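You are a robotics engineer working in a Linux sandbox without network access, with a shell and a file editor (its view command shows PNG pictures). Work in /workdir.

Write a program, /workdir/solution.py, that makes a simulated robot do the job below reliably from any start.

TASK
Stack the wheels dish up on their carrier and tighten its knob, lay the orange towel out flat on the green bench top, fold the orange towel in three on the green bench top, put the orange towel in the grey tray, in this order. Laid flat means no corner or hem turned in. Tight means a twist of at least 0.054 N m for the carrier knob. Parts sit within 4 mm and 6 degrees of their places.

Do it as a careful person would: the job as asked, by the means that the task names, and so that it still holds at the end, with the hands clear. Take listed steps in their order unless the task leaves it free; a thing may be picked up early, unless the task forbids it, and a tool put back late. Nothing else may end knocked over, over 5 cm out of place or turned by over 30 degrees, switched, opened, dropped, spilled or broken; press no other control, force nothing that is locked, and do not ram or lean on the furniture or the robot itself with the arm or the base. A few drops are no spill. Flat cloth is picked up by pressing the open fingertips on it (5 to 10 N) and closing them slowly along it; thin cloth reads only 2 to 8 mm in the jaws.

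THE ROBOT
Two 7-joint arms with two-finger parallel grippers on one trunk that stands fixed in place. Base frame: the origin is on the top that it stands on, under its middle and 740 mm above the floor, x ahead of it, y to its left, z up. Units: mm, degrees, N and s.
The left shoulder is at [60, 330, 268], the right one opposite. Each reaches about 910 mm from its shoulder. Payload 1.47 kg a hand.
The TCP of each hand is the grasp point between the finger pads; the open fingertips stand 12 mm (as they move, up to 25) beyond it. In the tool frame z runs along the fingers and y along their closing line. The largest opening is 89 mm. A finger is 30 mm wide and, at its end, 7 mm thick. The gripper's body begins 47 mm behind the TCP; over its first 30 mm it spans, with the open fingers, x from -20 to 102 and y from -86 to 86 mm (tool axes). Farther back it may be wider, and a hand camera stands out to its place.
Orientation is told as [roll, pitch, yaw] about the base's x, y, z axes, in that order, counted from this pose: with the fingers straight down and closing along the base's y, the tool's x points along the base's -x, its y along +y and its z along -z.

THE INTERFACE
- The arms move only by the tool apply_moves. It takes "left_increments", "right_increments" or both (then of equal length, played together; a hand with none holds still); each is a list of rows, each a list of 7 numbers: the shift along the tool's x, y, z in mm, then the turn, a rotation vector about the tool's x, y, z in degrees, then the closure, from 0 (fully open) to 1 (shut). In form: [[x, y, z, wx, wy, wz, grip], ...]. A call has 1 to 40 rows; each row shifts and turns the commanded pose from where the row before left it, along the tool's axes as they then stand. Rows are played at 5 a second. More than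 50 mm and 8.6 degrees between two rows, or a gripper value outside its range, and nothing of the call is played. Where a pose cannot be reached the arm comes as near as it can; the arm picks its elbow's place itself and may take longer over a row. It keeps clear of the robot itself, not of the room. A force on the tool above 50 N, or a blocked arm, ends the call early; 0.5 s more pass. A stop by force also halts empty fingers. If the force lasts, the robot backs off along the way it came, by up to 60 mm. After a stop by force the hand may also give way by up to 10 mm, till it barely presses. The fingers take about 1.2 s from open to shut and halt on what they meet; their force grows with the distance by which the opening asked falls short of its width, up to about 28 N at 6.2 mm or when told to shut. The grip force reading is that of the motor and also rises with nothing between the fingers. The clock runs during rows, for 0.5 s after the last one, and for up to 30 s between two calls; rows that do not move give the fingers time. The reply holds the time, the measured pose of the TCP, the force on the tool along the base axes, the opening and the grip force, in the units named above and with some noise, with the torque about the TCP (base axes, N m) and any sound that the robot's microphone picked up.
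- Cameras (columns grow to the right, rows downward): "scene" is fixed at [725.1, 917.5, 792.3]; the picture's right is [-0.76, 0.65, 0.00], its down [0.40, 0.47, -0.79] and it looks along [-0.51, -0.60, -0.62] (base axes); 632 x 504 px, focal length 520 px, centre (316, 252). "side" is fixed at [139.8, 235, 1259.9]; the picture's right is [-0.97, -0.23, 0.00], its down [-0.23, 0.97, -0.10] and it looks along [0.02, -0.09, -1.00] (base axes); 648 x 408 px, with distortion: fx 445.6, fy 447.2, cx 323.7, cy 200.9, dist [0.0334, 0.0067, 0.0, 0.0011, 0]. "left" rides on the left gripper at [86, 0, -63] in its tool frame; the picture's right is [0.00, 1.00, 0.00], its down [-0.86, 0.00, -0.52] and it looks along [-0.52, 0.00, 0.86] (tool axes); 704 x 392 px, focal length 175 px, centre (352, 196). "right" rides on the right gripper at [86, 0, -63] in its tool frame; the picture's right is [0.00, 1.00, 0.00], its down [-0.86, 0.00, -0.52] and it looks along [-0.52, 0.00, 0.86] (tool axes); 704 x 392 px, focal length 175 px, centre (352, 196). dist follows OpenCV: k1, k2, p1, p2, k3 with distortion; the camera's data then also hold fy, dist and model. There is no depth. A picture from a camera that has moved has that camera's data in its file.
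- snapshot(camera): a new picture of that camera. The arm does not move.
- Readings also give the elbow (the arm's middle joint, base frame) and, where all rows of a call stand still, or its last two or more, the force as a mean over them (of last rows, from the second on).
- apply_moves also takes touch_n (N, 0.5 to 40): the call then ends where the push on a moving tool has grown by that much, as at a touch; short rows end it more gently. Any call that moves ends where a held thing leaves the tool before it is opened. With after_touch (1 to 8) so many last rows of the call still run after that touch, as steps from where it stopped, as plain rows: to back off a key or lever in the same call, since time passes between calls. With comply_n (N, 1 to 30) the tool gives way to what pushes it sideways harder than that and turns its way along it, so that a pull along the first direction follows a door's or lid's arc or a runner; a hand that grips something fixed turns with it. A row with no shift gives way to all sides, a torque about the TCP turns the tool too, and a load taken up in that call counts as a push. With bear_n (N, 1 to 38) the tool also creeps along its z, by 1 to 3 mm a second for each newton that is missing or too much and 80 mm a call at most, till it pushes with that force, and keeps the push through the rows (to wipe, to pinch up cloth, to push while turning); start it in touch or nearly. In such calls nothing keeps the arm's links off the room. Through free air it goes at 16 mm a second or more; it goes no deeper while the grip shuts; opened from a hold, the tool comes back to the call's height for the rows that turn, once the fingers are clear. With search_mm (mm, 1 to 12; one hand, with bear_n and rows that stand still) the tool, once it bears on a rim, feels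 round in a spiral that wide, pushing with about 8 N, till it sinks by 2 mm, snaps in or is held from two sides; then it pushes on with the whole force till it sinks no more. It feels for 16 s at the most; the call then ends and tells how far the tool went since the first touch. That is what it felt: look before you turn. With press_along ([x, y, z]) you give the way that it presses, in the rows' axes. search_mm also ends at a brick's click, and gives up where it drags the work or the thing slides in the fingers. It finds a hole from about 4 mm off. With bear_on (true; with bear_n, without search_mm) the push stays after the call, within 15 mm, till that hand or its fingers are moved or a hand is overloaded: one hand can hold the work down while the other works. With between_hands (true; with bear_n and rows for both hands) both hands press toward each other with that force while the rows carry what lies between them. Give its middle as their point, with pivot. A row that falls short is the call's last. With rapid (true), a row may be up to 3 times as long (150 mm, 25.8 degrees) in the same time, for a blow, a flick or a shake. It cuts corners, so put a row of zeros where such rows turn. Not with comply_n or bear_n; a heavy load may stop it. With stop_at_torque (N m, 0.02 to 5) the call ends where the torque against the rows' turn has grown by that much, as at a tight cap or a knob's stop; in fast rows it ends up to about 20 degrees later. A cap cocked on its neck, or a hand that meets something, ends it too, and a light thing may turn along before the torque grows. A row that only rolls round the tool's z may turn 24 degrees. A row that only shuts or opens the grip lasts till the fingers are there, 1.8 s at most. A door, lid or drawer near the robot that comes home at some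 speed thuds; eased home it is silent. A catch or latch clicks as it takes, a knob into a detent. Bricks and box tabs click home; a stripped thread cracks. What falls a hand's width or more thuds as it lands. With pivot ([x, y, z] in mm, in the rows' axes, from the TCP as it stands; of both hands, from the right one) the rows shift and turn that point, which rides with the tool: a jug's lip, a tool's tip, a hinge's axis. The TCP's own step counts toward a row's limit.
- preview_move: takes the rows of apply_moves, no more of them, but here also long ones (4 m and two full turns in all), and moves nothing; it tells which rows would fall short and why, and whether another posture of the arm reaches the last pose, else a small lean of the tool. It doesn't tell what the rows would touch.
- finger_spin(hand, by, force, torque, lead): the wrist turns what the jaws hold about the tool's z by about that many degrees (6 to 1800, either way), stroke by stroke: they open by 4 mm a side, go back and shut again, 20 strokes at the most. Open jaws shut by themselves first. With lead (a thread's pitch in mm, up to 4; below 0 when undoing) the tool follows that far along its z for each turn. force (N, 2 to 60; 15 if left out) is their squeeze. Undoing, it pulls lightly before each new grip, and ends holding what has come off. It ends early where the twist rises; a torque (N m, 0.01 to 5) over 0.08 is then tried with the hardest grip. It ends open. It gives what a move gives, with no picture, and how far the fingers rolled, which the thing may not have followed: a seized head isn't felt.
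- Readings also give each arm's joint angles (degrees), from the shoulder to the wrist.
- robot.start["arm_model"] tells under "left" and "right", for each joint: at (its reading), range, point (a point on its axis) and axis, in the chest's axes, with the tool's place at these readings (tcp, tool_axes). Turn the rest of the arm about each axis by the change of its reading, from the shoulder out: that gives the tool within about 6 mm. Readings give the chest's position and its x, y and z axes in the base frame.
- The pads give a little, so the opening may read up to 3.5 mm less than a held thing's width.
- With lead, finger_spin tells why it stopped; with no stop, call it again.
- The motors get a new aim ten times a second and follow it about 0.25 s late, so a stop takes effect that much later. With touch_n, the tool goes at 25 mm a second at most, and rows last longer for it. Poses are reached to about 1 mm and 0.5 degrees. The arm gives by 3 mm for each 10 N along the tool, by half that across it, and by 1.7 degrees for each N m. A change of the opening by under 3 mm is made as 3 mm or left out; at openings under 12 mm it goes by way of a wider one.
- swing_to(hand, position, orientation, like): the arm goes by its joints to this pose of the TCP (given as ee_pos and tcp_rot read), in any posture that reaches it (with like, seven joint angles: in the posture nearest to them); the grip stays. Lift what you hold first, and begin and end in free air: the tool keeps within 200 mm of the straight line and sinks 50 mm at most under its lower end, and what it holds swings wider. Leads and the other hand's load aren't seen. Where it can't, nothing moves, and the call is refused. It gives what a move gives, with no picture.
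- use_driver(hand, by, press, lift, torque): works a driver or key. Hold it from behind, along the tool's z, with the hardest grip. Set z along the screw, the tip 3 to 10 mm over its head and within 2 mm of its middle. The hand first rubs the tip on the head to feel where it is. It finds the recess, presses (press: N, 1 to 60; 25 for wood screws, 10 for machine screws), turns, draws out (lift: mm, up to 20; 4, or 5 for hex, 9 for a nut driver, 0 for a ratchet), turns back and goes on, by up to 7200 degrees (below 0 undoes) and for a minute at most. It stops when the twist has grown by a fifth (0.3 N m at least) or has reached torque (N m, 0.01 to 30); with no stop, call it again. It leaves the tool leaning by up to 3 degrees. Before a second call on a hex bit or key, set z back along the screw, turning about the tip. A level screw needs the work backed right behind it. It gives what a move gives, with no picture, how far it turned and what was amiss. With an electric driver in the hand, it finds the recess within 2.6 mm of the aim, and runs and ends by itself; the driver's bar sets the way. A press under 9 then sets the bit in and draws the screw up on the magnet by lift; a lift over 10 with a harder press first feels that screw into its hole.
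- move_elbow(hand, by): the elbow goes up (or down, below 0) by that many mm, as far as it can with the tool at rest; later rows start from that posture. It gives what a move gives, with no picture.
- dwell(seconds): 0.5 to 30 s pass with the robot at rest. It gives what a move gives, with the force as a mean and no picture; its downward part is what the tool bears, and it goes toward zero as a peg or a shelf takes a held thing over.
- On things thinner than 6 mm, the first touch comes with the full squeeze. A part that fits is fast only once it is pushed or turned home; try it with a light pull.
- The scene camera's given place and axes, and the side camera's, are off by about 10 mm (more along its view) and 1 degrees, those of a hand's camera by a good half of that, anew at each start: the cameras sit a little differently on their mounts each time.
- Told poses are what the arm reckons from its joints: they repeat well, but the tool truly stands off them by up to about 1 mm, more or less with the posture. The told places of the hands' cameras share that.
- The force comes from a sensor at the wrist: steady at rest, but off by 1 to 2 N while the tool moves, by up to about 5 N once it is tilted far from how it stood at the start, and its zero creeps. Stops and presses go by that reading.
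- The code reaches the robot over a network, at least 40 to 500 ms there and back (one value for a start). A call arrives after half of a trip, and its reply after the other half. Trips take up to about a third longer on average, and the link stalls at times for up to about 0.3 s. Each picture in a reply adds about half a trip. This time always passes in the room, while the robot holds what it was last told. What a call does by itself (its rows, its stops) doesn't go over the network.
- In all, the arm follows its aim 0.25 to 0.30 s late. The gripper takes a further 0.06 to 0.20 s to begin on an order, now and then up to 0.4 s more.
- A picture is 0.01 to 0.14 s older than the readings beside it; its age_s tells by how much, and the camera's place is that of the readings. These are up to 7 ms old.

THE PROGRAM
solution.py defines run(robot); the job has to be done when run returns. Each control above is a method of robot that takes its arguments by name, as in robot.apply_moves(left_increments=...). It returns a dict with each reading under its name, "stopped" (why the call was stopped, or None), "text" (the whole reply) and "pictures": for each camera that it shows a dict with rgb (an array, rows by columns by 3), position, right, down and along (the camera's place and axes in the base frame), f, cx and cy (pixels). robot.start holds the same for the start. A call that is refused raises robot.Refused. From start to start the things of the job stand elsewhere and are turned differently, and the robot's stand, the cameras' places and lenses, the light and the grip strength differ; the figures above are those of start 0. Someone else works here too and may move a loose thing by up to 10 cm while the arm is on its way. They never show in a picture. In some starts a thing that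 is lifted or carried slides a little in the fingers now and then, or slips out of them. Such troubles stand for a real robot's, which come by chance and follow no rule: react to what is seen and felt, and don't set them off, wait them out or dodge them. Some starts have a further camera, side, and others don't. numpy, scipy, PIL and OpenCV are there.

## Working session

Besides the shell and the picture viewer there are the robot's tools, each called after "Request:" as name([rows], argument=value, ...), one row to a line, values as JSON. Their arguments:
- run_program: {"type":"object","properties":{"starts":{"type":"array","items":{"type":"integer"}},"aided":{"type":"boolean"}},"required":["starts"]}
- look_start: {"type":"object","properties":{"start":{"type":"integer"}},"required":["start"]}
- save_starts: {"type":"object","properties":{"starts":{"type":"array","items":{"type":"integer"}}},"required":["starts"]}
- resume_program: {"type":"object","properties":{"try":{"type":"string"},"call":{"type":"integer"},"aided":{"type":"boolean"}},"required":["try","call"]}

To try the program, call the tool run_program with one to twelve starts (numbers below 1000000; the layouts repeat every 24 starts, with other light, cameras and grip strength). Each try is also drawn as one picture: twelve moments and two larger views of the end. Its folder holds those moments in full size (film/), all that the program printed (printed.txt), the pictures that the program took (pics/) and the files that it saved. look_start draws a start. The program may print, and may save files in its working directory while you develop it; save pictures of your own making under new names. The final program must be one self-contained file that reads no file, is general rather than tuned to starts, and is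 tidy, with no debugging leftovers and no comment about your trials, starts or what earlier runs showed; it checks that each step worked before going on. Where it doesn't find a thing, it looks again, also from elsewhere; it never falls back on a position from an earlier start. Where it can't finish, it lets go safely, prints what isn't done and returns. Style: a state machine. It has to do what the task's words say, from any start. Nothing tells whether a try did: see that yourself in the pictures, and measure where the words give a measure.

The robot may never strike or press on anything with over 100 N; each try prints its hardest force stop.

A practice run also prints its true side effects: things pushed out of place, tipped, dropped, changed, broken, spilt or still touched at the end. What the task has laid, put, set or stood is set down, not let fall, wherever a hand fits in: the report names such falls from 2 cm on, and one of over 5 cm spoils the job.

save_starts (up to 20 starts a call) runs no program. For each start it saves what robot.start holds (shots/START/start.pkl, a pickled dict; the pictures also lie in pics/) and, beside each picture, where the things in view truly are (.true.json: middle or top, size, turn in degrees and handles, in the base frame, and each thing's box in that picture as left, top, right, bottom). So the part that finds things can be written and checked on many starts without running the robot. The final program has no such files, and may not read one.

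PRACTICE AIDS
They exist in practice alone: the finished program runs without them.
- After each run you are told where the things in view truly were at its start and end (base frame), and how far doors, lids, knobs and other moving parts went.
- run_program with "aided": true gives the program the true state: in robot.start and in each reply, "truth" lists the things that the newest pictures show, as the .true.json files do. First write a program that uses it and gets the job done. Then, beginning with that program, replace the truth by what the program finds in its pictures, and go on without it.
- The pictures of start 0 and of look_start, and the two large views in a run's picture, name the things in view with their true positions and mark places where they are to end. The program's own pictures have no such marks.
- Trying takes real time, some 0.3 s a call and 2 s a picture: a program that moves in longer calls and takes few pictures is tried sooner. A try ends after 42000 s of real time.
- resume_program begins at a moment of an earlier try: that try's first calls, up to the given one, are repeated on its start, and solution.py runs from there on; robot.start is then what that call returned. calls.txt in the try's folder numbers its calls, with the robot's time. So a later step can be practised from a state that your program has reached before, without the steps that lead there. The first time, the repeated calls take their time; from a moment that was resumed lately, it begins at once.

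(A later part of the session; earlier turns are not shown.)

```bash
cd /workdir && cat src/e_cloth.py src/z_run.py
```

```text
# ---------------------------------------------------------------------------- handling cloth

TIP = (0.0, 0.0, tip_length(0.0))
PINCH_OPENING, PINCH_FORCE = 34.0, 6.5

# Where a hand pinches the cloth, and the bearing of the hem there, from the right hand to the left.
Hold = namedtuple("Hold", "point hem")

# A station is [x, y, z, bearing, span]: the middle between the fingertips that hold a hem, the
# bearing from the right hand to the left, and their distance, which is 0 for a single hand.


def pinch_options(hand, hold, floor, blocks, opening):
    """The best poses, with their scores, in which the fingers stand on the cloth and close across its hem."""
    side, twist, tilt = (grid.ravel() for grid in np.meshgrid(
        (0.0, 180.0), np.arange(-60.0, 61.0, 15.0), np.arange(-30.0, 31.0, 7.5)))
    ahead = azimuth(hand, hold.point)
    heading = ahead + wrap(hold.hem + 90.0 - 90.0 * SIDE[hand] + side + twist - ahead)
    edge = TIP + np.outer(np.sign(tilt), (9.0, 0.0, 0.0))
    poses = pose_holding(at_height(hold.point, floor), edge, heading, compass(heading) * tilt[:, None])
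    room = Body(hand, np.stack([poses, raised(poses, 60.0)]), opening).room(blocks).min(0)
    scores = (np.minimum(room - 15.0, 0.0) + 10.0 * np.minimum(room - 3.0, 0.0)
              - 0.2 * np.abs(twist) - 0.4 * np.abs(tilt) - side / 45.0)
    best = np.argsort(-scores)[:30]
    return poses[best], scores[best]


def pinch_doubt(cell, point, opening):
    """What speaks against a pinch here: the bench's edge, a rigid thing between the jaws, earlier misses."""
    straddled = opening / 2 + 8.0 - min((block.gap(point) for block in cell.blocks()), default=math.inf)
    misses = sum(length(point - miss) < 12.0 for miss in cell.missed_pinches)
    return 2.0 * max(18.0 - cell.bench.margin(point), 0.0) + 300.0 * (straddled > 0.0) + 15.0 * misses ** 2


def plan_clasp(cell, holds, opening=PINCH_OPENING):
    """The best clasp for these holds; its score is 0 at best."""
    options = {hand: pinch_options(hand, hold, cell.floor(hold.point), cell.blocks(), opening) for hand, hold in holds.items()}
    doubt = sum(pinch_doubt(cell, hold.point, opening) for hold in holds.values())
    if len(holds) == 1:
        (hand, (poses, scores)), = options.items()
        return Clasp(cell, holds, {hand: poses[0]}, scores[0] - doubt)
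    (left, left_scores), (right, right_scores) = options["left"], options["right"]
    gaps = Body("left", left[:, None], opening).gap_to(Body("right", right[None], opening))
    scores = left_scores[:, None] + right_scores + 2.0 * np.minimum(gaps + 8.0, 0.0)
    row, column = np.unravel_index(scores.argmax(), scores.shape)
    return Clasp(cell, holds, {"left": left[row], "right": right[column]}, scores.max() - doubt)


def cheapest_chain(costs, options, start):
    """The index of one option for each step, so that their costs and the changes between them are least."""
    changes = 0.004 * length(options[:, None] - options) ** 2
    total, came_from = costs[0] + 0.004 * length(options - start) ** 2, []
    for cost in costs[1:]:
        sums = total[:, None] + changes
        came_from.append(sums.argmin(0))
        total = sums.min(0) + cost
    chain = [total.argmin()]
    for links in reversed(came_from):
        chain.append(links[chain[-1]])
    return chain[::-1]


def closely_spaced(stations, step=45.0):
    """The stations after the first, with more between those that lie far apart."""
    stations = np.asarray(stations, float)
    counts = np.ceil(np.abs(np.diff(stations, axis=0) * [1, 1, 1, 3, 0.5]).max(1) / step + 1e-6).astype(int)
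    return np.concatenate([resampled(stations[index:index + 2], count + 1)[1:] for index, count in enumerate(counts)])


class Clasp:
    """One hand or both holding a hem."""

    WRISTS = np.array([(twist, x, y) for twist in range(-75, 76, 25) for x in range(-48, 49, 12)
                       for y in range(-48, 49, 12) if math.hypot(x, y) < 55], float)

    def __init__(self, cell, holds, poses, score=0.0):
        self.cell, self.arms, self.holds, self.poses, self.score = cell, cell.arms, holds, dict(poses), score
        tips = np.array([point_on(poses[hand], TIP) for hand in HANDS if hand in poses])
        line = tips[0, :2] - tips[-1, :2]
        hem = bearing(line) if len(holds) == 2 else next(iter(holds.values())).hem
        self.station = np.array([*tips.mean(0), hem, length(line)])
        self.to_hem = {hand: poses[hand][3] - hem - wrap(hold.hem - hem) for hand, hold in holds.items()}

    def plan(self, stations, lean=(0.0, 0.0)):
        """(score, path of each hand) through the stations, with the wrists turned aside no more than needed."""
        stations = closely_spaced([self.station, *stations])
        steps, twists, leans = np.arange(len(stations)), self.WRISTS[:, 0], self.WRISTS[:, 1:]
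        wanted = np.linspace(0.0, 1.0, len(steps))[:, None, None] * lean
        unease = 0.05 * np.abs(twists) + (0.06 + 0.3 * (stations[:, 2:3] < 40.0)) * length(leans - wanted)
        poses, bodies, rooms, paths, scores = {}, {}, {}, {}, {}
        for hand in self.holds:
            tips = stations[:, :3] + np.pad(SIDE[hand] * stations[:, 4:] / 2 * compass(stations[:, 3]), ((0, 0), (0, 1)))
            poses[hand] = pose_holding(tips[:, None], TIP, stations[:, 3:4] + self.to_hem[hand] + twists, leans)
            bodies[hand] = Body(hand, poses[hand], PINCH_OPENING)
            rooms[hand] = bodies[hand].room(self.cell.blocks())
        for hand in (2 * list(self.holds))[:2 * len(self.holds) - 1]:
            room, start = rooms[hand], self.poses[hand][3:] - (self.station[3] + self.to_hem[hand], 0.0, 0.0)
            if OTHER[hand] in paths:
                other = Body(OTHER[hand], paths[OTHER[hand]][:, None], PINCH_OPENING)
                room = np.minimum(room, bodies[hand].gap_to(other) + 10.0)
            chain = cheapest_chain(unease + np.maximum(12.0 - room, 0.0), self.WRISTS, start)
            paths[hand] = poses[hand][steps, chain]
            scores[hand] = min(room[steps, chain].min() - 8.0, 0.0) - unease[steps, chain].mean()
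        return sum(scores.values()), paths

    def carry(self, stations, lean=(0.0, 0.0), step=28.0):
        score, paths = self.plan(stations, lean)
        print("DEV carry", round(score, 1), np.round(stations[-1]))
        if score < -70.0:
            raise Setback("there is no clear way for the towel")
        stopped = self.arms.follow(paths, step=step)
        if stopped or any(length(self.arms.pose(hand) - path[-1]) > 12.0 for hand, path in paths.items()):
            raise Setback(stopped or "an arm fell short with the towel")
        self.station, self.poses = np.array(stations[-1], float), {hand: path[-1] for hand, path in paths.items()}

    def shift(self, *shifts, **how):
        """Move the hands alike, by each of the shifts from where they are."""
        return self.arms.follow({hand: [shifted(self.arms.aim[hand], by) for by in shifts] for hand in self.holds}, **how)

    def is_holding(self):
        return all(self.arms.holds(hand) for hand in self.holds)

    def press(self, outline, opening, force):
        """Set the fingertips on the cloth; tell whether it still lay there."""
        cell, arms = self.cell, self.arms
        cell.go({hand: raised(pose, 60.0) for hand, pose in self.poses.items()}, opening=opening)
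        hand = next(iter(self.holds))
        if not outline.is_still_in(cell.look(hand), self.holds[hand].point):
            return False
        arms.aim.update({hand: arms.pose(hand) for hand in self.holds})
        stopped = arms.follow({hand: [raised(pose, 24.0), pose] for hand, pose in self.poses.items()}, step=(18.0, 4.0))
        if stopped:
            raise Setback(stopped)
        self.bear_down(force)
        print("DEV pinch", [pose.round() for pose in self.poses.values()])
        return True

    def bear_down(self, force):
        arms = self.arms
        for _ in range(5):
            lack = {hand: force - arms.force(hand)[2] for hand in self.holds}
            if max(map(abs, lack.values())) < 2.0:
                break
            arms.follow({hand: [raised(arms.aim[hand], -0.3 * lack[hand])] for hand in self.holds})

    def take(self, outline, opening=PINCH_OPENING):
        """Press the open fingertips on the cloth and close them; tell whether every hand has it."""
        if not self.press(outline, opening, PINCH_FORCE):
            return False
        self.shift(*[(0.0, 0.0)] * 5, opening=[*np.linspace(opening, 14.0, 4)[1:], 0.0, 0.0])
        print("DEV widths", [self.arms.width(hand) for hand in self.holds])
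        if not self.is_holding():
            self.cell.missed_pinches += [hold.point for hand, hold in self.holds.items() if not self.arms.holds(hand)]
            self.let_go()
        return self.is_holding()

    def slide_range(self, way, most):
        """How far, up to `most`, the hands have room to slide this way."""
        runs = np.arange(0.0, most + 1.0, 5.0)
        shifts = np.pad(np.outer(runs, compass(way)), ((0, 0), (0, 4)))
        room = np.min([Body(hand, pose + shifts, 16.0).room(self.cell.blocks()) for hand, pose in self.poses.items()], axis=0)
        return runs[np.logical_and.accumulate(room >= min(room[0], 3.0))].max()

    def slide(self, by):
        """Slide the fingertips along the bench, parting a little, and lift them off."""
        apart = 4.0 * compass(self.station[3])
        self.arms.follow({hand: [shifted(self.arms.aim[hand], by + SIDE[hand] * apart)] for hand in self.holds}, step=6.0)
        self.shift((0.0, 0.0), (0.0, 0.0, 70.0), step=20.0)

    def stretch(self):
        """Part the hands until the hem between them is just taut."""
        arms, outward = self.arms, compass(self.station[3]) / 2
        arms.follow({hand: [shifted(arms.aim[hand], SIDE[hand] * outward * (TOWEL_LENGTH - self.station[4]))] for hand in HANDS},
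                    step=3.0, touch_n=2.0)
        self.poses = dict(arms.aim)
        self.station[4] = length(point_on(self.poses["left"], TIP) - point_on(self.poses["right"], TIP)) - 4.0

    def let_go(self):
        self.shift((0.0, 0.0), (0.0, 0.0), (0.0, 0.0, 70.0), opening=PINCH_OPENING, step=25.0)

    def slip_off(self, way):
        """Ease the jaws and draw them off the hem, which tips it forward."""
        self.shift((0.0, 0.0), (0.0, 0.0), 40.0 * compass(way), (*(45.0 * compass(way)), 70.0), opening=13.0, step=(9.0, 9.0, 9.0, 25.0))

    def spread_out(self, opening):
        """Undo a wide pinch: bear on the cloth and open the fingers slowly along it."""
        self.bear_down(4.5)
        self.shift(*[(0.0, 0.0)] * 8, (0.0, 0.0, 70.0), opening=[*np.linspace(14.0, opening + 8.0, 7), *[opening + 8.0] * 2], step=20.0)

    def remaining(self):
        """The clasp of those hands that still hold the cloth, as they stand now."""
        arms = self.arms
        poses = {hand: arms.aim[hand] for hand in self.holds if arms.holds(hand)}
        return Clasp(self.cell, {hand: Hold(pose[:2], pose[3] - self.to_hem[hand]) for hand, pose in poses.items()}, poses)


def lay_stations(centre, way, hem, span, hang):
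    """Stations that lay a hanging cloth down round the centre, the hands going the given way."""
    profile = np.array([(0.0, 1.08, 60.0), (0.0, 1.01, 54.0), (0.21, 0.9, 24.0), (0.36, 0.8, 24.0), (0.6, 0.6, 24.0),
                        (0.78, 0.42, 24.0), (0.93, 0.18, 24.0), (1.0, 0.06, 24.0), (1.0, 0.012, 0.0)])
    laid, hanging, still_to_drag = profile.T
    free = hang - 27.0  # the rest is gathered in the jaws
    places = centre + np.outer(laid * free - still_to_drag - hang / 2, compass(way))
    return np.column_stack([places, hanging * free, np.broadcast_to((hem, span), places.shape)])


def approach(cell, start, goal, hang):
    """Stations that bring a hanging cloth from one station to above another, clear of tray and carrier."""
    stations = resampled([start, goal], 9)
    near = min(Block(station[:2], 0.0, 0.0, (station[4] / 2 + 30.0, 30.0), station[3]).gap(cell.carrier) for station in stations)
    stations[1:-1, 2] = hang + (STACK_TOP if near < WHEEL_RADIUS else TRAY_HEIGHT)
    return [np.array([*start[:2], stations[1, 2] / 2 + start[2] / 2, *start[3:]]), stations[1], stations[-2]]


def choose_site(cell, hang, span):
    """The best free place to lay the towel: clear of things, and with its corners in easy reach."""
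    pitch = 5.0
    grid = level_grid((-50.0, -560.0), (600.0, 620.0), pitch, 0.0)[..., :2]
    clearance, around = cell.clearance(grid).astype(np.float32), level_grid((-210, -210), (211, 211), pitch, 0.0)
    best = (-math.inf, None)
    for angle in np.arange(-75.0, 76.0, 5.0):
        shape = Block((0.0, 0.0), 0.0, 0.0, (hang / 2, span / 2), angle).gap(around) < pitch / 2
        free = cv2.erode(clearance, shape.astype(np.uint8), borderValue=-100.0)
        score = 0.6 * np.minimum(free, 50.0) + 2.5 * np.minimum(free, 18.0) - 0.1 * abs(angle) - 0.01 * length(grid - cell.towel)
        for hand, corner in zip(2 * HANDS, oblong_corners(Oblong(0.0, angle, hang, span), 15.0)):
            own, other, trunk, carrier = (length(grid + corner - place[:2]) for place in (
                SHOULDER[hand], SHOULDER[OTHER[hand]], np.zeros(2), cell.carrier))
            strains = (260.0 - own, own - 620.0, 240.0 - other, 170.0 - trunk, 150.0 - carrier)
            score -= 0.003 * sum(np.maximum(strain, 0.0) ** 2 for strain in strains)
        if score.max() > best[0]:
            best = (score.max(), Oblong(grid.reshape(-1, 2)[score.argmax()], angle, hang, span))
    return best[1]


# ----------------------------------------------------------------------------- state machine

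MOST_VISITS = {State.FREE_HANDS: 12, State.SET_ASIDE: 14, State.LIFT_TOWEL: 20, State.STOW_TOWEL: 6}


class Job:
    def __init__(self, robot):
        self.robot, self.cell = robot, Cell(robot)
        self.carrier, self.towel = CarrierWork(self.cell), TowelWork(self.cell)
        self.handlers = {
            State.SURVEY: self.survey,
            State.CHECK_CARRIER: self.carrier.check_carrier,
            State.PICK_PART: self.carrier.pick_part,
            State.SET_ASIDE: self.carrier.set_aside,
            State.BRING_OVER_ROD: self.carrier.bring_over_rod,
            State.THREAD_WHEEL: self.carrier.thread_wheel,
            State.START_KNOB: self.carrier.start_knob,
            State.TIGHTEN_KNOB: self.carrier.tighten_knob,
            State.CHECK_TOWEL: self.towel.check_towel,
            State.LIFT_TOWEL: self.towel.lift_towel,
            State.LAY_TOWEL: self.towel.lay_towel,
            State.SMOOTH_TOWEL: self.towel.smooth_towel,
            State.FOLD_TOWEL: self.towel.fold_towel,
            State.STOW_TOWEL: self.towel.stow_towel,
            State.CHECK_TRAY: self.towel.check_tray,
            State.FREE_HANDS: self.free_hands,
        }

    def survey(self):
        self.cell.survey()
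        if self.cell.carrier is None:
            raise Setback("the carrier is not in view")
        return State.CHECK_TOWEL if self.carrier.knob_is_tight else State.CHECK_CARRIER

    def free_hands(self):
        self.cell.free_hands()
        return State.SURVEY

    def step(self, state):
        """Run one state and return the next."""
        try:
            return self.handlers[state]()
        except (Setback, self.robot.Refused) as trouble:
            print(f"{state.name}: {trouble}")
        if state is State.BRING_OVER_ROD and self.carrier.holds_part():
            return State.SET_ASIDE
        if state in (State.LIFT_TOWEL, State.LAY_TOWEL) and self.towel.hangs_by_one_hand():
            return State.LAY_TOWEL
        return State.FREE_HANDS

    def undone(self):
        steps = {"stack the wheels": self.cell.stacked == WHEEL_COUNT, "tighten the knob": self.carrier.knob_is_tight,
                 "lay the towel out flat": self.towel.was_flat, "fold the towel in three": self.towel.folds == 2,
                 "put the towel in the tray": self.towel.is_stowed}
        return [step for step, done in steps.items() if not done]

    def run(self):
        state, visits = State.SURVEY, Counter()
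        while state is not State.DONE and visits[state] < MOST_VISITS.get(state, 40):
            visits[state] += 1
            print("DEV", state.name, self.robot.n, self.cell.arms.reading["clock"], self.cell.stacked, self.cell.carrier)
            if state is State.CHECK_TOWEL and visits[state] == 1: print("DEV mounts", {h: m.round(3).tolist() for h, m in self.cell.hand_eye.mount.items()})
            state = self.step(state)
        try:
            self.cell.free_hands()
            self.cell.go({})
        except (Setback, self.robot.Refused) as trouble:
            print(f"The arms are not parked: {trouble}")
        print("Not done: " + ", ".join(self.undone()) if self.undone() else "The job is done.")


def run(robot):
    Job(robot).run()
```

```bash
cd /workdir && cat src/c_cell.py; cat dev/x9.py; cat dev/resume.py; cat dev/xb.sh dev/build.sh
```

```text
# ------------------------------------------------------------------------- what is on the bench

HEADINGS = np.arange(-150.0, 151.0, 7.5)  # counted from the direction in which the arm points
MID_BENCH = np.array([340.0, 0.0])
SLOPES_IN_VIEW = (-0.92, 0.26)  # of a hand camera's rays, toward its side
ASIDE = 70.0  # how far an arm turns outward to make way for the other


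def upright_over(hand, point, z, roll=0.0):
    return np.array([point[0], point[1], z, azimuth(hand, point) + roll, 0.0, 0.0])


def parked(hand):
    return upright_over(hand, SHOULDER[hand][:2] + 430.0 * compass(46.0 * SIDE[hand]), 240.0)


def aside(hand):
    return upright_over(hand, SHOULDER[hand][:2] + 465.0 * compass(ASIDE * SIDE[hand]), 240.0)


class Cell:
    """What is known of the things on the bench, and the means to look at them again."""

    def __init__(self, robot):
        self.robot, self.arms, self.hand_eye = robot, Arms(robot), HandEye()
        self.bench = self.carrier = self.knob = self.tray = self.towel = None
        self.wheels, self.missed_pinches, self.stacked, self.surveys = [], [], 0, 0

    def look(self, hand):
        return View(self.robot.snapshot(camera=hand)["pictures"][hand], self.hand_eye.mount[hand])

    def blocks(self, but=None):
        """The rigid things as obstacles, but for the one at the given place."""
        blocks = [Block(wheel, WHEEL_RADIUS, WHEEL_HEIGHT) for wheel in self.wheels]
        if self.knob is not None:
            blocks.append(Block(self.knob, KNOB_RADIUS, KNOB_HEIGHT))
        if self.carrier is not None:
            blocks += [Block(self.carrier, FOOT_RADIUS, FOOT_HEIGHT),
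                       Block(self.carrier, WHEEL_RADIUS, hub_level(self.stacked)),
                       Block(self.carrier, KNOB_RADIUS, STACK_TOP + KNOB_HEIGHT)]
        if self.tray is not None:
            blocks += tray_walls(self.tray)
        return [block for block in blocks if but is None or length(block.centre - but) > 1.0]

    def clearance(self, points):
        """How far the points lie from the bench's edge and from all that stands on it."""
        blocks = self.blocks() + TRUNK + PEDESTALS + ([] if self.tray is None else [tray_outline(self.tray)])
        return np.minimum.reduce([block.gap(points) for block in blocks] + [self.bench.margin(points)])

    def floor(self, point):
        return TRAY_FLOOR if self.tray is not None and tray_outline(self.tray).gap(point) < 0.0 else 0.0

    def go(self, goals, **how):
        """Bring the hands to their goals; a hand without one waits at the side."""
        arms = self.arms
        idle = {hand: parked(hand) for hand in HANDS if hand not in goals
                and min(length(arms.aim[hand] - pose) for pose in (parked(hand), aside(hand))) > 10.0}
        for hand, goal in goals.items():
            if OTHER[hand] not in goals and length(goal[:2] - SHOULDER[OTHER[hand]][:2]) < 250.0:
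                arms.travel(idle, self.blocks(), **how)
                self.make_way(OTHER[hand], goal)
                idle = {}
        try:
            arms.travel({**idle, **goals}, self.blocks(), **how)
        except NoWay:
            arms.travel({hand: parked(hand) for hand in {**idle, **goals}}, self.blocks(), load=how.get("load", 0.0))
            arms.travel(goals, self.blocks(), **how)

    def make_way(self, hand, point):
        """Turn the housing on a waiting arm's shoulder away from a point where the other hand works."""
        toward, pose = SIDE[hand] * azimuth(hand, point), aside(hand)
        first_joint = -90.0 - toward + (95.0 if toward > -30.0 else -95.0)
        if abs(self.arms.reading[hand + "_joint angles"][0] - first_joint) > 25.0:
            orientation = Rotation.from_matrix(axes_of(pose) * [-1, 1, -1]).as_euler("xyz", degrees=True)
            like = [float(first_joint), 0.0, float(-ASIDE - first_joint), 117.0, 0.0, 63.0, 0.0]
            reply = self.robot.swing_to(hand=hand, position=pose[:3].tolist(), orientation=orientation.tolist(), like=like)
            self.arms.take_over(reply, hand)

    def free_hands(self):
        """Set down whatever the hands hold, open them and draw them up clear of the things."""
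        arms = self.arms
        lowered = {hand: [raised(arms.aim[hand], min(30.0 - arms.aim[hand][2], 0.0))] for hand in HANDS if arms.holds(hand)}
        if lowered:
            arms.follow(lowered, step=5.0, touch_n=5.0)
        for hand in HANDS:
            aim = arms.aim[hand]
            arms.move(hand, aim, raised(aim, np.clip(175.0 - aim[2], 0.0, 70.0)),
                      opening=min(arms.width(hand) + 24.0, OPEN), step=20.0)

    def look_down_on(self, points, z, ahead=0.0, hands=HANDS):
        """Get the points into one picture, with their middle about `ahead` of the TCP on the camera's side."""
        middle, options = np.mean(points, axis=0), []
        for hand in hands:
            poses = np.array([upright_over(hand, within_reach(hand, middle + shift, 300.0, 640.0), z, roll)
                              for shift in level_grid((-120, -120), (161, 121), 40.0, 0.0).reshape(-1, 3)[:, :2] for roll in HEADINGS])
            side, present = compass(poses[:, 3]), self.arms.aim[hand]
            slopes = (((points - poses[:, None, :2]) * side[:, None]).sum(-1) - CAMERA[0]) / (z - CAMERA[2])
            score = (np.minimum(Body(hand, poses, self.arms.width(hand)).room(self.blocks()), 20.0)
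                     - 80.0 * np.abs(slopes - np.clip(slopes, *SLOPES_IN_VIEW)).max(1)
                     - 0.06 * length(poses[:, :2] + ahead * side - middle)
                     - 0.02 * np.abs(poses[:, 3] - present[3]) - 0.003 * length(poses[:, :2] - present[:2])
                     - 10.0 * (length(poses[:, :2] - SHOULDER[OTHER[hand]][:2]) < 250.0))
            options.append((score.max(), hand, poses[score.argmax()]))
        _, hand, pose = max(options, key=lambda option: option[0])
        self.go({hand: pose})
        return self.look(hand)

    def survey(self):
        """Look over the whole bench, each time from other places."""
        ahead, roll = [(365.0, 0.0), (330.0, 90.0), (430.0, -45.0)][self.surveys % 3]
        self.surveys += 1
        pictures = []
        for middle in (165.0, -165.0):
            self.go({hand: np.array([ahead, middle + 285.0 * SIDE[hand], 320.0, roll * SIDE[hand], 0.0, 0.0])
                     for hand in HANDS}, opening=OPEN)
            pictures += [(hand, self.look(hand).picture) for hand in HANDS]
        self.take_stock(pictures)
        for hand in reversed(HANDS):
            if self.wheels and not self.hand_eye.is_known(hand):
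                self.calibrate(hand)
                self.take_stock(pictures)

    def take_stock(self, pictures):
        views = [View(picture, self.hand_eye.mount[hand]) for hand, picture in pictures]
        self.bench = Bench(views)

        def best_first(finder):
            found = [(fit, view) for view in views for fit in finder(view, self.bench)]
            found.sort(key=lambda pair: length(pair[0].centre - pair[1].position[:2]) - 400.0 * pair[0].share)
            return [fit for fit, _ in found]

        self.carrier = next((fit.centre for fit in best_first(find_carriers)), None)
        self.knob = next((fit.centre for fit in best_first(find_knobs)), None)
        self.towel = next((fit.centre for fit in best_first(find_towels)), None)
        self.tray = next(iter(best_first(find_trays)), None)
        self.wheels = []
        for fit in best_first(self.loose_hubs):
            if all(length(fit.centre - wheel) > 45.0 for wheel in self.wheels):
                self.wheels.append(fit.centre)

    def loose_hubs(self, view, bench):
        fits = find_hubs(view, bench)
        if self.carrier is None or not self.stacked:
            return fits
        top = view.on_plane(view.project(at_height(self.carrier, hub_level(self.stacked))), HUB_HEIGHT)
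        return [fit for fit in fits if length(fit.centre - top) > 35.0]

    def calibrate(self, hand):
        wheel = min(self.wheels, key=lambda wheel: length(wheel - (380.0, 130.0 * SIDE[hand])))
        over = within_reach(hand, np.maximum(wheel, (290.0, -np.inf)), 330.0, 620.0)
        for z, roll in ((250.0, 0.0), (165.0, 110.0), (165.0, 0.0), (165.0, -110.0)):
            self.go({hand: upright_over(hand, over, z, roll)})
            view = self.look(hand)
            self.hand_eye.learn(hand, view, self.loose_hubs(view, self.bench))

    def see_wheel(self, hand, near):
        """Where the wheel that was last seen at `near` lies now, or None."""
        view = self.look(hand)
        self.hand_eye.learn(hand, view, self.loose_hubs(view, self.bench))
        seen = [fit.centre for fit in self.loose_hubs(View(view.picture, self.hand_eye.mount[hand]), self.bench)]
        self.wheels = [wheel for wheel in self.wheels if length(wheel - near) > 1.0]
        fresh = [place for place in seen if length(place - near) < 150.0
                 and all(length(place - wheel) > WHEEL_RADIUS for wheel in self.wheels)]
        found = min(fresh, key=lambda place: length(place - near), default=None)
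        if found is not None:
            self.wheels.append(found)
        return found

    def see_knob(self, hand, near):
        fits = find_knobs(self.look(hand), self.bench)
        self.knob = min((fit.centre for fit in fits), key=lambda place: length(place - near), default=None)
        return self.knob

    def look_at_tray(self):
        """Look down on the tray and note where it stands now; returns the view."""
        if self.tray is None:
            raise Setback("the tray is not in view")
        view = self.look_down_on(oblong_corners(Oblong(*self.tray[:2], TRAY_LENGTH, TRAY_WIDTH), -40.0), 260.0)
        fits = find_trays(view, self.bench)
        if not fits:
            raise Setback("the tray is not where it was")
        self.tray = fits[0]
        return view

    def notice_moves(self, view):
        """Follow the tray and the carrier where the view shows them well away from where they stood."""
        for fit in find_trays(view, self.bench):
            if self.tray is None or view.is_above(fit.centre) and 12.0 < length(fit.centre - self.tray.centre) < 130.0:
                print("DEV tray moved", self.tray, fit)
                self.tray = fit
        places = [fit.centre for fit in find_carriers(view, self.bench) if view.is_above(fit.centre)]
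        nearest = min(places, key=lambda place: length(place - self.carrier), default=self.carrier)
        if 15.0 < length(nearest - self.carrier) < 130.0:
            print("DEV carrier moved", self.carrier, nearest)
            self.carrier = nearest

    def see_carrier(self, view):
        """Note where the carrier stands now; tell whether it is in the view."""
        fits = [fit_foot(view, self.carrier)]
        if not is_foot(view, fits[0], 0.45):
            fits = find_carriers(view, self.bench)
        if fits:
            self.carrier = min(fits, key=lambda fit: length(fit.centre - self.carrier)).centre
        return bool(fits)
class _O:
    def __init__(s,t): 
        c=np.array(t['own_corners'])[:,:2]; s.points=c.astype(np.float32)
    def depth(s,p): return cv2.pointPolygonTest(s.points,tuple(map(float,p[:2])),True)
    def is_still_in(s,*a): return True
def _run(robot):
    job=_job(robot,3); cell,tw=job.cell,job.towel; arms=cell.arms
    t=_T(robot,'flat'); cell.towel=np.array(t['centre'][:2]); tw.shape=Oblong(cell.towel,72.,355.,254.); tw.outline=_O(t)
    tw.fold_towel(); t=_T(robot,'folded')
    hand='right'; end=-18.; laid=0
    for twist,opening in _PLAN:
        oc=np.array(t['own_corners'])[:,:2]; mid=oc.mean(0); edge=(oc[0]+oc[3])/2; out=end+twist
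        anchor=edge+(4+15*abs(math.sin(math.radians(twist))))*compass(end)-opening*compass(out)
        c=plan_clasp(cell,{hand:Hold(anchor+opening/2*compass(out),out+90.)},opening); head=c.poses[hand][3]
        sgn=-np.sign(axes_of(c.poses[hand])[:2,1]@compass(out))
        at=lambda o,z=3.: pose_holding(at_height(anchor,z),(0.,sgn*o/2,tip_length(o)),head,min(math.degrees(4./(o+7)),8.)*compass(out))
        c=Clasp(cell,c.holds,{hand:at(opening)}); c.press(tw.outline,opening,7.); d=arms.aim[hand]-at(opening)
        ops=np.arange(opening-4,13.,-4.)
        arms.follow({hand:[at(o)+d for o in [*ops,7.,7.]]},opening=[*ops,0.,0.]); print('F',twist,opening,arms.force(hand),arms.width(hand)); robot.snapshot(camera=hand)
        c=Clasp(cell,c.holds,{hand:arms.aim[hand]}); rel=lambda S:[tuple(s[:3]-point_on(arms.aim[hand],TIP)) for s in S]
        c.shift((*(-15*compass(end)),55.),step=16.); u=_T(robot,'test %.1f'%arms.width(hand)); robot.snapshot(camera=hand)
        if u['own_corners'][3][2]>18 and arms.width(hand)<10.5:
            st=lift_stations(c.station,mid,240.)
            c.shift(*rel(st[1:]),step=24.); _T(robot,'hang %.1f'%arms.width(hand))
            free=254.-(edge-anchor)@compass(end)
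            lay=lay_stations(mid+(free+27-254)/2*compass(end),end,0.,0.,free+27); lay[-1,2]=5.
            c.shift(*rel(lay),step=20.); _T(robot,'down'); laid+=1
        else: c.shift((*(15*compass(end)),-53.),step=16.)
        d=arms.aim[hand]-at(7.)
        arms.follow({hand:[at(o)+d for o in [*ops[::-2],opening+8]]},opening=[*ops[::-2],opening+8]); c.shift((0,0,60.),step=25.)
        t=_T(robot,'released')
        if laid==2: break
_PLAN=[(20.,56.),(-20.,66.),(0.,50.),(35.,70.),(0.,74.)]
def _job(robot,s):
    """a Job in the towel stage, set up from a resumed moment"""
    robot.start={**robot.dwell(seconds=0.5),'arm_model':_M['model']}
    job=Job(robot); cell=job.cell
    cell.hand_eye.mount={h:np.array(m) for h,m in _M[str(s)].items()}; cell.stacked=4; job.carrier.knob_is_tight=True
    b=cell.bench=Bench.__new__(Bench); lo,hi=_M['bench'][str(s)]
    b.corners=np.array([(lo[0],lo[1]),(hi[0],lo[1]),(hi[0],hi[1]),(lo[0],hi[1])],float); b.inward=turned(unit(np.roll(b.corners,-1,0)-b.corners),90.); b.low,b.high=np.array(lo),np.array(hi)
    cell.carrier=np.array(_M['carrier'][str(s)]); t=_M['tray'][str(s)]; cell.tray=Fit(np.array(t[:2]),t[2],0.,1.)
    return job
def _T(robot,label='',cam='scene'):
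    t=[t for t in robot.snapshot(camera=cam).get('truth') or [] if t['name']=='orange towel']
    if not t: print('X',label,'not in view'); return None
    t=t[0]; print('X',label,'#%d'%robot.n,t['lies_open'],'z',t['top_z'],t.get('size'),np.round(t['own_corners']).astype(int).tolist()); return t
#!/bin/bash
# xb.sh xfile : dev build for resume_program
cd /workdir; (echo -n "_M="; sed s/false/False/g dev/mounts.json; echo; cat dev/resume.py $1) > tmp/x.py; dev/build.sh dev tmp/x.py
#!/bin/bash
# build.sh dev|final
cd /workdir
if [ "$1" = final ]; then cat src/[a-z]_*.py | grep -v '"DEV\|# DEV' > solution.py; else cat src/[a-z]_*.py dev/logwrap.py $2 > solution.py; fi
python3 -m py_compile solution.py && wc -l solution.py
```

```bash
cd /workdir && cat src/b_vision.py
```

```text
# ------------------------------------------------------------------------------------ vision

class View:
    """A picture with its camera, corrected by `mount` (shift and rotation vector, camera axes)."""

    def __init__(self, picture, mount=np.zeros(6)):
        self.picture = picture
        self.position, self.axes = mounted(*told_place(picture), mount)
        self.focal = np.array([picture["f"], picture.get("fy", picture["f"])])
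        self.middle = np.array([picture["cx"], picture["cy"]]) - 0.5
        image = cv2.GaussianBlur(np.asarray(picture["rgb"], np.float32), (0, 0), 0.7)
        self.red, self.green, self.blue = cv2.split(image)

    def project(self, points):
        local = (points - self.position) @ self.axes
        return self.middle + self.focal * local[..., :2] / np.maximum(local[..., 2:], 1.0)

    def on_plane(self, pixels, z):
        """Where the rays through these pixels meet the level z, in plan."""
        flat = (np.asarray(pixels, float) - self.middle) / self.focal
        rays = flat @ self.axes[:, :2].T + self.axes[:, 2]
        return self.position[:2] + rays[..., :2] * (z - self.position[2]) / np.minimum(rays[..., 2:], -1e-3)

    def sample(self, image, points, outside=np.nan):
        pixels = np.clip(self.project(points), -1e4, 1e4).astype(np.float32)
        grid = pixels.reshape(pixels.shape[0], -1, 2)
        values = cv2.remap(np.asarray(image, np.float32), grid, None, cv2.INTER_LINEAR, borderValue=outside)
        return values.reshape(pixels.shape[:-1])

    def shows(self, points):
        """Whether the points lie within the picture and clear of the hand's own fingers."""
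        column, row = np.moveaxis(self.project(points), -1, 0)
        aside, below = np.abs(column - self.middle[0]) / self.focal[0], (row - self.middle[1]) / self.focal[1]
        inside = (np.minimum(column, row) > 2) & (column < self.red.shape[1] - 3) & (row < self.red.shape[0] - 3)
        return inside & ((below < 0.24) | (aside > 0.45 + below))

    def is_above(self, points):
        """Whether the camera looks down on the points steeply enough to place them well."""
        return length(points[..., :2] - self.position[:2]) < 1.7 * self.position[2]

    def greenness(self):
        return np.clip(np.minimum(2 * self.green - self.red - self.blue, 5 * (self.green - self.red)), 0, None)

    def warmth(self):
        return (self.red - self.green - 0.6 * np.maximum(self.green - self.blue, 0)) / (self.red + 15)

    def bench_mask(self):
        return (self.greenness() > 0.17 * self.green + 2) & (self.blue > 0.55 * self.green) & (self.green > 35)

    def hub_mask(self):
        return (self.blue < 0.72 * self.green - 8) & (self.green > 0.83 * self.red) & (self.green < 1.1 * self.red)

    def knob_mask(self):
        return (self.warmth() > 0.28) & (self.green - self.blue < 0.16 * (self.red - self.blue))

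    def dark_mask(self):
        return ~self.bench_mask() & ~self.towel_mask() & (self.green < 135)

    def towel_mask(self):
        return self.warmth() > 0.15


def told_place(picture):
    axes = np.column_stack([picture["right"], picture["down"], picture["along"]])
    return np.array(picture["position"], float), axes


def mounted(position, axes, mount):
    return position + axes @ mount[:3], axes @ Rotation.from_rotvec(mount[3:], degrees=True).as_matrix()


def blobs(mask, least):
    """The pixels (column, row) of each patch of the mask, the largest first."""
    _, labels, stats, _ = cv2.connectedComponentsWithStats(mask.astype(np.uint8))
    sizes = stats[1:, cv2.CC_STAT_AREA]
    return [np.argwhere(labels == index + 1)[:, ::-1] for index in np.argsort(-sizes)[:20] if sizes[index] >= least]


def level_grid(low, high, cell, z):
    x, y = np.meshgrid(np.arange(low[0], high[0], cell), np.arange(low[1], high[1], cell))
    return np.stack([x, y, np.full_like(x, z)], -1)


Fit = namedtuple("Fit", "centre angle grown share")


def round_rim(radius):
    normals = compass(np.arange(0.0, 360.0, 4.0))
    return radius * normals, normals


def oblong_rim(long_side, short_side):
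    points, normals = [], []
    for angle in (0.0, 90.0, 180.0, 270.0):
        for t in np.linspace(-0.85, 0.85, 22):
            points.append((compass(angle) + t * compass(angle + 90)) * [long_side / 2, short_side / 2])
            normals.append(compass(angle))
    return np.array(points), np.array(normals)


def fit_prism(view, feature, rim, heights, centre, angle=0.0, reach=8.0):
    """Fit the silhouette of an upright prism to where `feature` falls off most steeply outward."""
    centre, grown, share = np.array(centre[:2], float), 0.0, 0.0
    for span in (reach, reach / 2, 0.0):
        arms, normals = turned(rim[0], angle), turned(rim[1], angle)
        facing = ((view.position[:2] - centre - arms) * normals).sum(1) > 0
        points = np.column_stack([centre + arms, np.where(facing, *heights)])
        outward = np.column_stack([normals, np.zeros(len(normals))])
        per_mm = np.maximum(length(view.project(points + outward) - view.project(points)), 0.1)
        offsets = np.maximum(span, 2.5 / per_mm)[:, None] * np.linspace(-1, 1, 41)
        profile = view.sample(feature, points[:, None] + offsets[..., None] * outward[:, None])
        fall = np.nan_to_num(profile[:, :-4] - profile[:, 4:]).clip(0)
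        steepest = fall.argmax(1)
        near = np.abs(offsets[:, 2:-2] - offsets[np.arange(len(fall)), steepest + 2][:, None]) * per_mm[:, None] < 2.0
        mass = (fall - 0.5 * fall.max(1, keepdims=True)).clip(0) * near + 1e-9
        found = (mass * offsets[:, 2:-2]).sum(1) / mass.sum(1)
        slope = fall.max(1) / ((offsets[:, 4] - offsets[:, 0]) * per_mm)
        clear = slope > max(0.3 * np.percentile(slope, 75), 2.5)
        if clear.sum() < 12:
            return Fit(centre, angle, grown, 0.0)
        lever = np.radians(arms[:, 0] * normals[:, 1] - arms[:, 1] * normals[:, 0])
        terms = np.column_stack([normals, lever, np.ones(len(normals))])
        change, scale = np.zeros(4), np.maximum(0.5, 0.6 / per_mm)
        for softness in (8.0, 4.0, 2.0, 1.0, 1.0, 1.0):
            weights = clear / scale ** 2 / (1 + ((found - terms @ change) / (softness * scale)) ** 2) ** 2
            prior = np.diag([1e-6, 1e-6, 1e-6, 0.02 * weights.sum() + 1e-6])
            change = np.linalg.solve(terms.T * weights @ terms + prior, terms.T * weights @ found)
        centre, angle, grown = centre + change[:2], angle + change[2], change[3]
        share = np.mean(clear & (np.abs(found - terms @ change) < 1.6 * scale))
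    return Fit(centre, angle, grown, share)


def fit_hub(view, centre, z=HUB_HEIGHT):
    return fit_prism(view, view.red + view.green - 1.5 * view.blue, round_rim(HUB_RADIUS), (z, z), centre, reach=6.0)


def fit_knob(view, centre, z=0.0):
    heights = (z + KNOB_NECK, z + KNOB_HEIGHT)
    return fit_prism(view, view.red - view.green, round_rim(KNOB_RADIUS), heights, centre, reach=6.0)


def fit_foot(view, centre):
    return fit_prism(view, -view.green - 2 * view.greenness(), round_rim(FOOT_RADIUS), (0.0, FOOT_HEIGHT), centre)


class Bench:
    """The outline of the green top, as far as the views show it."""

    def __init__(self, views):
        below = []
        for view in views:
            for patch in blobs(view.bench_mask(), 1500):
                points = view.on_plane(patch, 0.0)
                below.append(points[view.is_above(points)])
        if sum(map(len, below)) < 1500:
            raise Setback("the bench top is not in view")
        points = np.concatenate(below).astype(np.float32)
        self.corners = cv2.convexHull(points)[:, 0].astype(float)
        self.inward = turned(unit(np.roll(self.corners, -1, 0) - self.corners), 90.0)
        self.low, self.high = self.corners.min(0), self.corners.max(0)

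    def margin(self, points):
        """How far inside the outline the points lie."""
        return (points[..., :2] @ self.inward.T - (self.corners * self.inward).sum(1)).min(-1)


def ring_share(view, mask, centre, radius, z):
    """How much of a level circle the mask covers."""
    ring = centre + round_rim(radius)[0]
    return view.sample(mask, np.column_stack([ring, np.full(len(ring), z)]), 0.0).mean()


def find_hubs(view, bench, z=HUB_HEIGHT):
    """Fits of the yellow hubs at this level."""
    fits = []
    for patch in blobs(view.hub_mask(), 25):
        points = view.on_plane(patch, z)
        centre = (points.min(0) + points.max(0)) / 2
        if bench.margin(centre) > -10 and 28 < np.ptp(points, axis=0).max() < 65:
            fit = fit_hub(view, centre, z)
            if fit.share > 0.6 and abs(fit.grown) < 2.5 and all(length(fit.centre - f.centre) > 30 for f in fits):
                fits.append(fit)
    return fits


def patch_middle(mask, near):
    """The pixel in the middle of the mask's patch around the given pixel; NaN where there is none."""
    whole = cv2.morphologyEx(mask.astype(np.uint8), cv2.MORPH_OPEN, np.ones((2, 2)))
    moments = [cv2.moments(cv2.convexHull(patch.astype(np.float32))) for patch in blobs(whole, 150)]
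    middles = [np.array([m["m10"], m["m01"]]) / m["m00"] for m in moments if m["m00"] > 0]
    return next((middle for middle in middles if length(middle - near) < 25.0), np.full(2, np.nan))


def find_knobs(view, bench):
    fits = []
    for patch in blobs(view.knob_mask(), 15):
        points = view.on_plane(patch, KNOB_HEIGHT - 4.0)
        if bench.margin(points.mean(0)) > -10 and 18 < np.ptp(points, axis=0).max() < 75:
            fit = fit_knob(view, points.mean(0))
            red = ring_share(view, view.knob_mask(), fit.centre, 9.0, KNOB_HEIGHT)
            on_hub = ring_share(view, view.hub_mask(), fit.centre, 24.0, KNOB_HEIGHT)
            if fit.share > 0.6 and abs(fit.grown) < 2.5 and red > 0.7 and on_hub < 0.3:
                fits.append(fit)
    return fits


def is_foot(view, fit, least_share):
    green = ring_share(view, view.bench_mask(), fit.centre, FOOT_RADIUS - 9.0, FOOT_HEIGHT / 2)
    return fit.share > least_share and -3.5 < fit.grown < 1.5 and green < 0.17 and view.shows(at_height(fit.centre, 0.0))


def count_stack(view, carrier):
    """How many wheels are on the carrier, by the level at which a hub fits over its foot."""
    misfits = [4.0]
    for count in range(1, WHEEL_COUNT + 1):
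        fit = fit_hub(view, carrier, hub_level(count))
        seen = fit.share > 0.45 and ring_share(view, view.hub_mask(), fit.centre, 19.0, hub_level(count)) > 0.4
        misfits.append(0.5 * length(fit.centre - carrier) + abs(fit.grown) if seen else math.inf)
    return int(np.argmin(misfits))


def hub_level(count):
    """Height of the top hub when so many wheels are on the carrier."""
    return FOOT_HEIGHT + (count - 1) * WHEEL_HEIGHT + HUB_HEIGHT


def shape_match(evidence, shape, cell):
    """At each cell of a plan, the mean evidence within the shape less that just around it."""
    reach = cell * math.ceil((length(np.array(shape.half)) + shape.radius + 22.0) / cell)
    gap = shape.gap(level_grid((-reach, -reach), (reach + 1, reach + 1), cell, 0.0))
    inside, around = gap < 0, (gap >= 0) & (gap < 22.0)
    return cv2.filter2D(evidence, -1, inside / inside.sum() - around / around.sum(), borderType=cv2.BORDER_CONSTANT)


def find_carriers(view, bench):
    """Fits of the carrier's dark round foot, bare or under its wheels."""
    cell = 3.0
    grid = level_grid(bench.low, bench.high, cell, 0.0)
    dark = view.dark_mask()
    covered = np.minimum(view.sample(dark, grid, 0.0), view.sample(dark, grid + [0, 0, FOOT_HEIGHT], 0.0))
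    match = shape_match(covered * (bench.margin(grid) > 0), Block((0, 0), FOOT_RADIUS - 2.0, 0.0), cell)
    places = list(grid[(match == cv2.dilate(match, np.ones((15, 15)))) & (match > 0.55) & view.shows(grid)][:12])
    places += [fit.centre for count in range(WHEEL_COUNT) for fit in find_hubs(view, bench, hub_level(count + 1))]
    fits = [fit_foot(view, place) for place in places
            if min(block.gap(place) for block in TRUNK + PEDESTALS) > FOOT_RADIUS - 10]
    return [fit for fit in fits if is_foot(view, fit, 0.57)]


def find_towels(view, bench):
    fits = []
    for patch in blobs(view.towel_mask(), 300):
        points = view.on_plane(patch, 10.0)
        points = points[bench.margin(points) > 0]
        if len(points) > len(patch) / 2 and cv2.contourArea(cv2.convexHull(points.astype(np.float32))) > 6000.0:
            fits.append(Fit(points.mean(0), 0.0, 0.0, min(len(points) / 8000.0, 1.0)))
    return fits


def tray_outline(tray):
    return Block(tray.centre, 0.0, TRAY_HEIGHT, (TRAY_LENGTH / 2, TRAY_WIDTH / 2), tray.angle)


def tray_walls(tray):
    sides = ((TRAY_LENGTH, TRAY_WIDTH), (TRAY_WIDTH, TRAY_LENGTH)) * 2
    return [Block(tray.centre + compass(tray.angle + 90.0 * index) * (across / 2 - 2.5), 3.0, TRAY_HEIGHT,
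                  (2.5, along / 2), tray.angle + 90.0 * index) for index, (across, along) in enumerate(sides)]


def find_trays(view, bench):
    cell = 6.0
    grid = level_grid(bench.low, bench.high, cell, TRAY_HEIGHT - 5)
    grey = ~view.bench_mask() & (view.green > 40) & (np.abs(view.red - view.blue) < 0.3 * view.green)
    evidence = view.sample(grey * 1.0 - view.bench_mask(), grid, 0.0) * (bench.margin(grid) > 0)
    best = (-math.inf, None, None)
    for angle in np.arange(-90.0, 90.0, 4.0):
        match = shape_match(evidence, tray_outline(Fit((0, 0), angle, 0.0, 0.0)), cell)
        if match.max() > best[0]:
            best = (match.max(), grid.reshape(-1, 3)[match.argmax()], angle)
    fit = fit_prism(view, -150 * view.greenness() / (view.green + 20), oblong_rim(TRAY_LENGTH, TRAY_WIDTH),
                    (0.0, TRAY_HEIGHT), best[1], best[2], reach=20.0)
    return [fit] if best[0] > 1.1 and fit.share > 0.5 and abs(fit.grown) < 8.0 else []


Corner = namedtuple("Corner", "point inward angle arms merit index")
Oblong = namedtuple("Oblong", "centre angle length width")


def oblong_corners(oblong, inset=0.0):
    """Far left, far right, near left and near right corner, looking along the oblong's angle."""
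    half = np.array([oblong.length, oblong.width]) / 2 - inset
    return oblong.centre + turned(np.array([(1, 1), (1, -1), (-1, 1), (-1, -1)]) * half, oblong.angle)


class Outline:
    """The towel's outline in plan, counterclockwise, as one view shows it."""

    STEP = 2.0

    def __init__(self, view, near, z=2.0):
        grid = level_grid(near - 330.0, near + 330.0, 1.0, z)
        mask = (view.sample(view.warmth(), grid, -1.0) > 0.12).astype(np.uint8)
        loops = cv2.findContours(mask, cv2.RETR_EXTERNAL, cv2.CHAIN_APPROX_NONE)[0]
        loop = max(loops, key=cv2.contourArea, default=None)
        if loop is None or cv2.contourArea(loop) < 6000.0:
            raise Setback("the towel is not where it was")
        closed = np.concatenate([loop[:1, 0], loop[::-1, 0]]) + grid[0, 0, :2]
        run = np.concatenate([[0.0], np.cumsum(length(np.diff(closed, axis=0)))])
        points = np.stack([np.interp(np.arange(0.0, run[-1], self.STEP), run, axis) for axis in closed.T], -1)
        self.points = (np.roll(points, 1, 0) + 2 * points + np.roll(points, -1, 0)) / 4
        self.area = cv2.contourArea(loop)
        self.is_whole = view.shows(np.column_stack([points, np.full(len(points), z)])).all()
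        centre, sides, angle = cv2.minAreaRect(self.points.astype(np.float32))
        self.box = Oblong(np.array(centre), wrap(angle + 90.0 * (sides[1] > sides[0]), 180.0), max(sides), min(sides))

    def depth(self, point):
        """How far inside the outline the point lies."""
        return cv2.pointPolygonTest(self.points.astype(np.float32), tuple(map(float, point[:2])), True)

    def tip(self, way):
        """The point that lies farthest along the bearing."""
        return self.points[(self.points @ compass(way)).argmax()]

    def hollow(self, one, two):
        """How far the outline falls short of the straight line between two of its points."""
        return max(-self.depth(point) for point in resampled([one, two], 25))

    def is_still_in(self, view, near):
        """Whether a later view shows this outline around the given point."""
        points = level_grid(near - 48.0, near + 49.0, 6.0, 2.0).reshape(-1, 3)
        depths = np.array([self.depth(point) for point in points])
        parallax = 8.0 if self.area > 0.85 * self.box.length * self.box.width else 18.0
        telling = view.shows(points) & (np.abs(depths) > parallax)
        cloth = view.sample(view.towel_mask(), points, 0.0) > 0.5
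        return cloth[telling & (depths > 0)].sum() >= 0.75 * (telling & (depths > 0)).sum() and (
            cloth[telling & (depths < 0)].sum() <= 0.3 * (telling & (depths < 0)).sum())

    def corners(self):
        """The tips of the outline; their merit is near 1 where they look like a corner of the cloth."""
        points = self.points
        turn = wrap(bearing(np.roll(points, -9, 0) - points) - bearing(points - np.roll(points, 9, 0)))
        peaks = (turn > 32.0) & (turn == np.max([np.roll(turn, by) for by in range(-8, 9)], axis=0))
        corners = []
        for index in np.flatnonzero(peaks):
            sides = [points[(index + way * np.arange(2, 46)) % len(points)] for way in (1, -1)]
            arms = [unit(side[10] - side[1]) for side in sides]
            straight = [self.straight_run(side) for side in sides]
            angle = (bearing(arms[1]) - bearing(arms[0])) % 360.0
            merit = math.exp(-((angle - 88.0) / 26.0) ** 2) * (0.3 + 0.4 * min(straight) + 0.3 * max(straight))
            corners.append(Corner(points[index], compass(bearing(arms[0]) + angle / 2), angle, arms, merit, index))
        return corners

    @staticmethod
    def straight_run(side):
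        """The part of a stretch of outline that runs straight from its start."""
        for end in range(4, len(side)):
            if np.abs((side[:end] - side[0]) @ turned(unit(side[end] - side[0]), 90.0)).max() > 2.5:
                return end / len(side)
        return 1.0


class HandEye:
    """Works out how the hand cameras really sit, from hubs seen from several poses."""

    SPREAD = np.array([6.0, 6.0, 8.0, 0.8, 0.8, 0.8])

    def __init__(self):
        self.mount = {hand: np.zeros(6) for hand in HANDS}
        self.marks = {hand: [] for hand in HANDS}
        self.sightings = {hand: [] for hand in HANDS}

    def is_known(self, hand):
        return len(self.sightings[hand]) >= 2 * len(self.marks[hand]) + 2

    def learn(self, hand, view, fits):
        marks = self.marks[hand]
        for fit in fits:
            if fit.share < 0.85:
                continue
            gate = (0.03 if self.is_known(hand) else 0.12) * length(at_height(fit.centre, 0) - view.position)
            gaps = [length(mark - fit.centre) for mark in marks] + [gate]
            index = int(np.argmin(gaps))
            if index == len(marks):
                marks.append(fit.centre)
            pixel = view.project(at_height(fit.centre, HUB_HEIGHT))
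            self.sightings[hand].append((index, *told_place(view.picture), pixel))
        if len(self.sightings[hand]) > len(marks):
            self.solve(hand, view)

    def solve(self, hand, lens):
        index, positions, axes, pixels = (np.array(column) for column in zip(*self.sightings[hand]))

        def misses(unknowns):
            places, turns = mounted(positions, axes, unknowns[:6])
            hubs = np.column_stack([unknowns[6:].reshape(-1, 2)[index], np.full(len(index), HUB_HEIGHT)])
            local = ((hubs - places)[:, None] @ turns)[:, 0]
            miss = (lens.middle + lens.focal * local[:, :2] / local[:, 2:] - pixels) / (0.25 + 40.0 / local[:, 2:])
            return np.concatenate([miss.ravel(), unknowns[:6] / self.SPREAD])

        guess = np.concatenate([self.mount[hand], np.ravel(self.marks[hand])])
        answer = least_squares(misses, guess, loss="soft_l1", f_scale=2.0, max_nfev=25).x
        self.mount[hand], self.marks[hand] = answer[:6], list(answer[6:].reshape(-1, 2))
```

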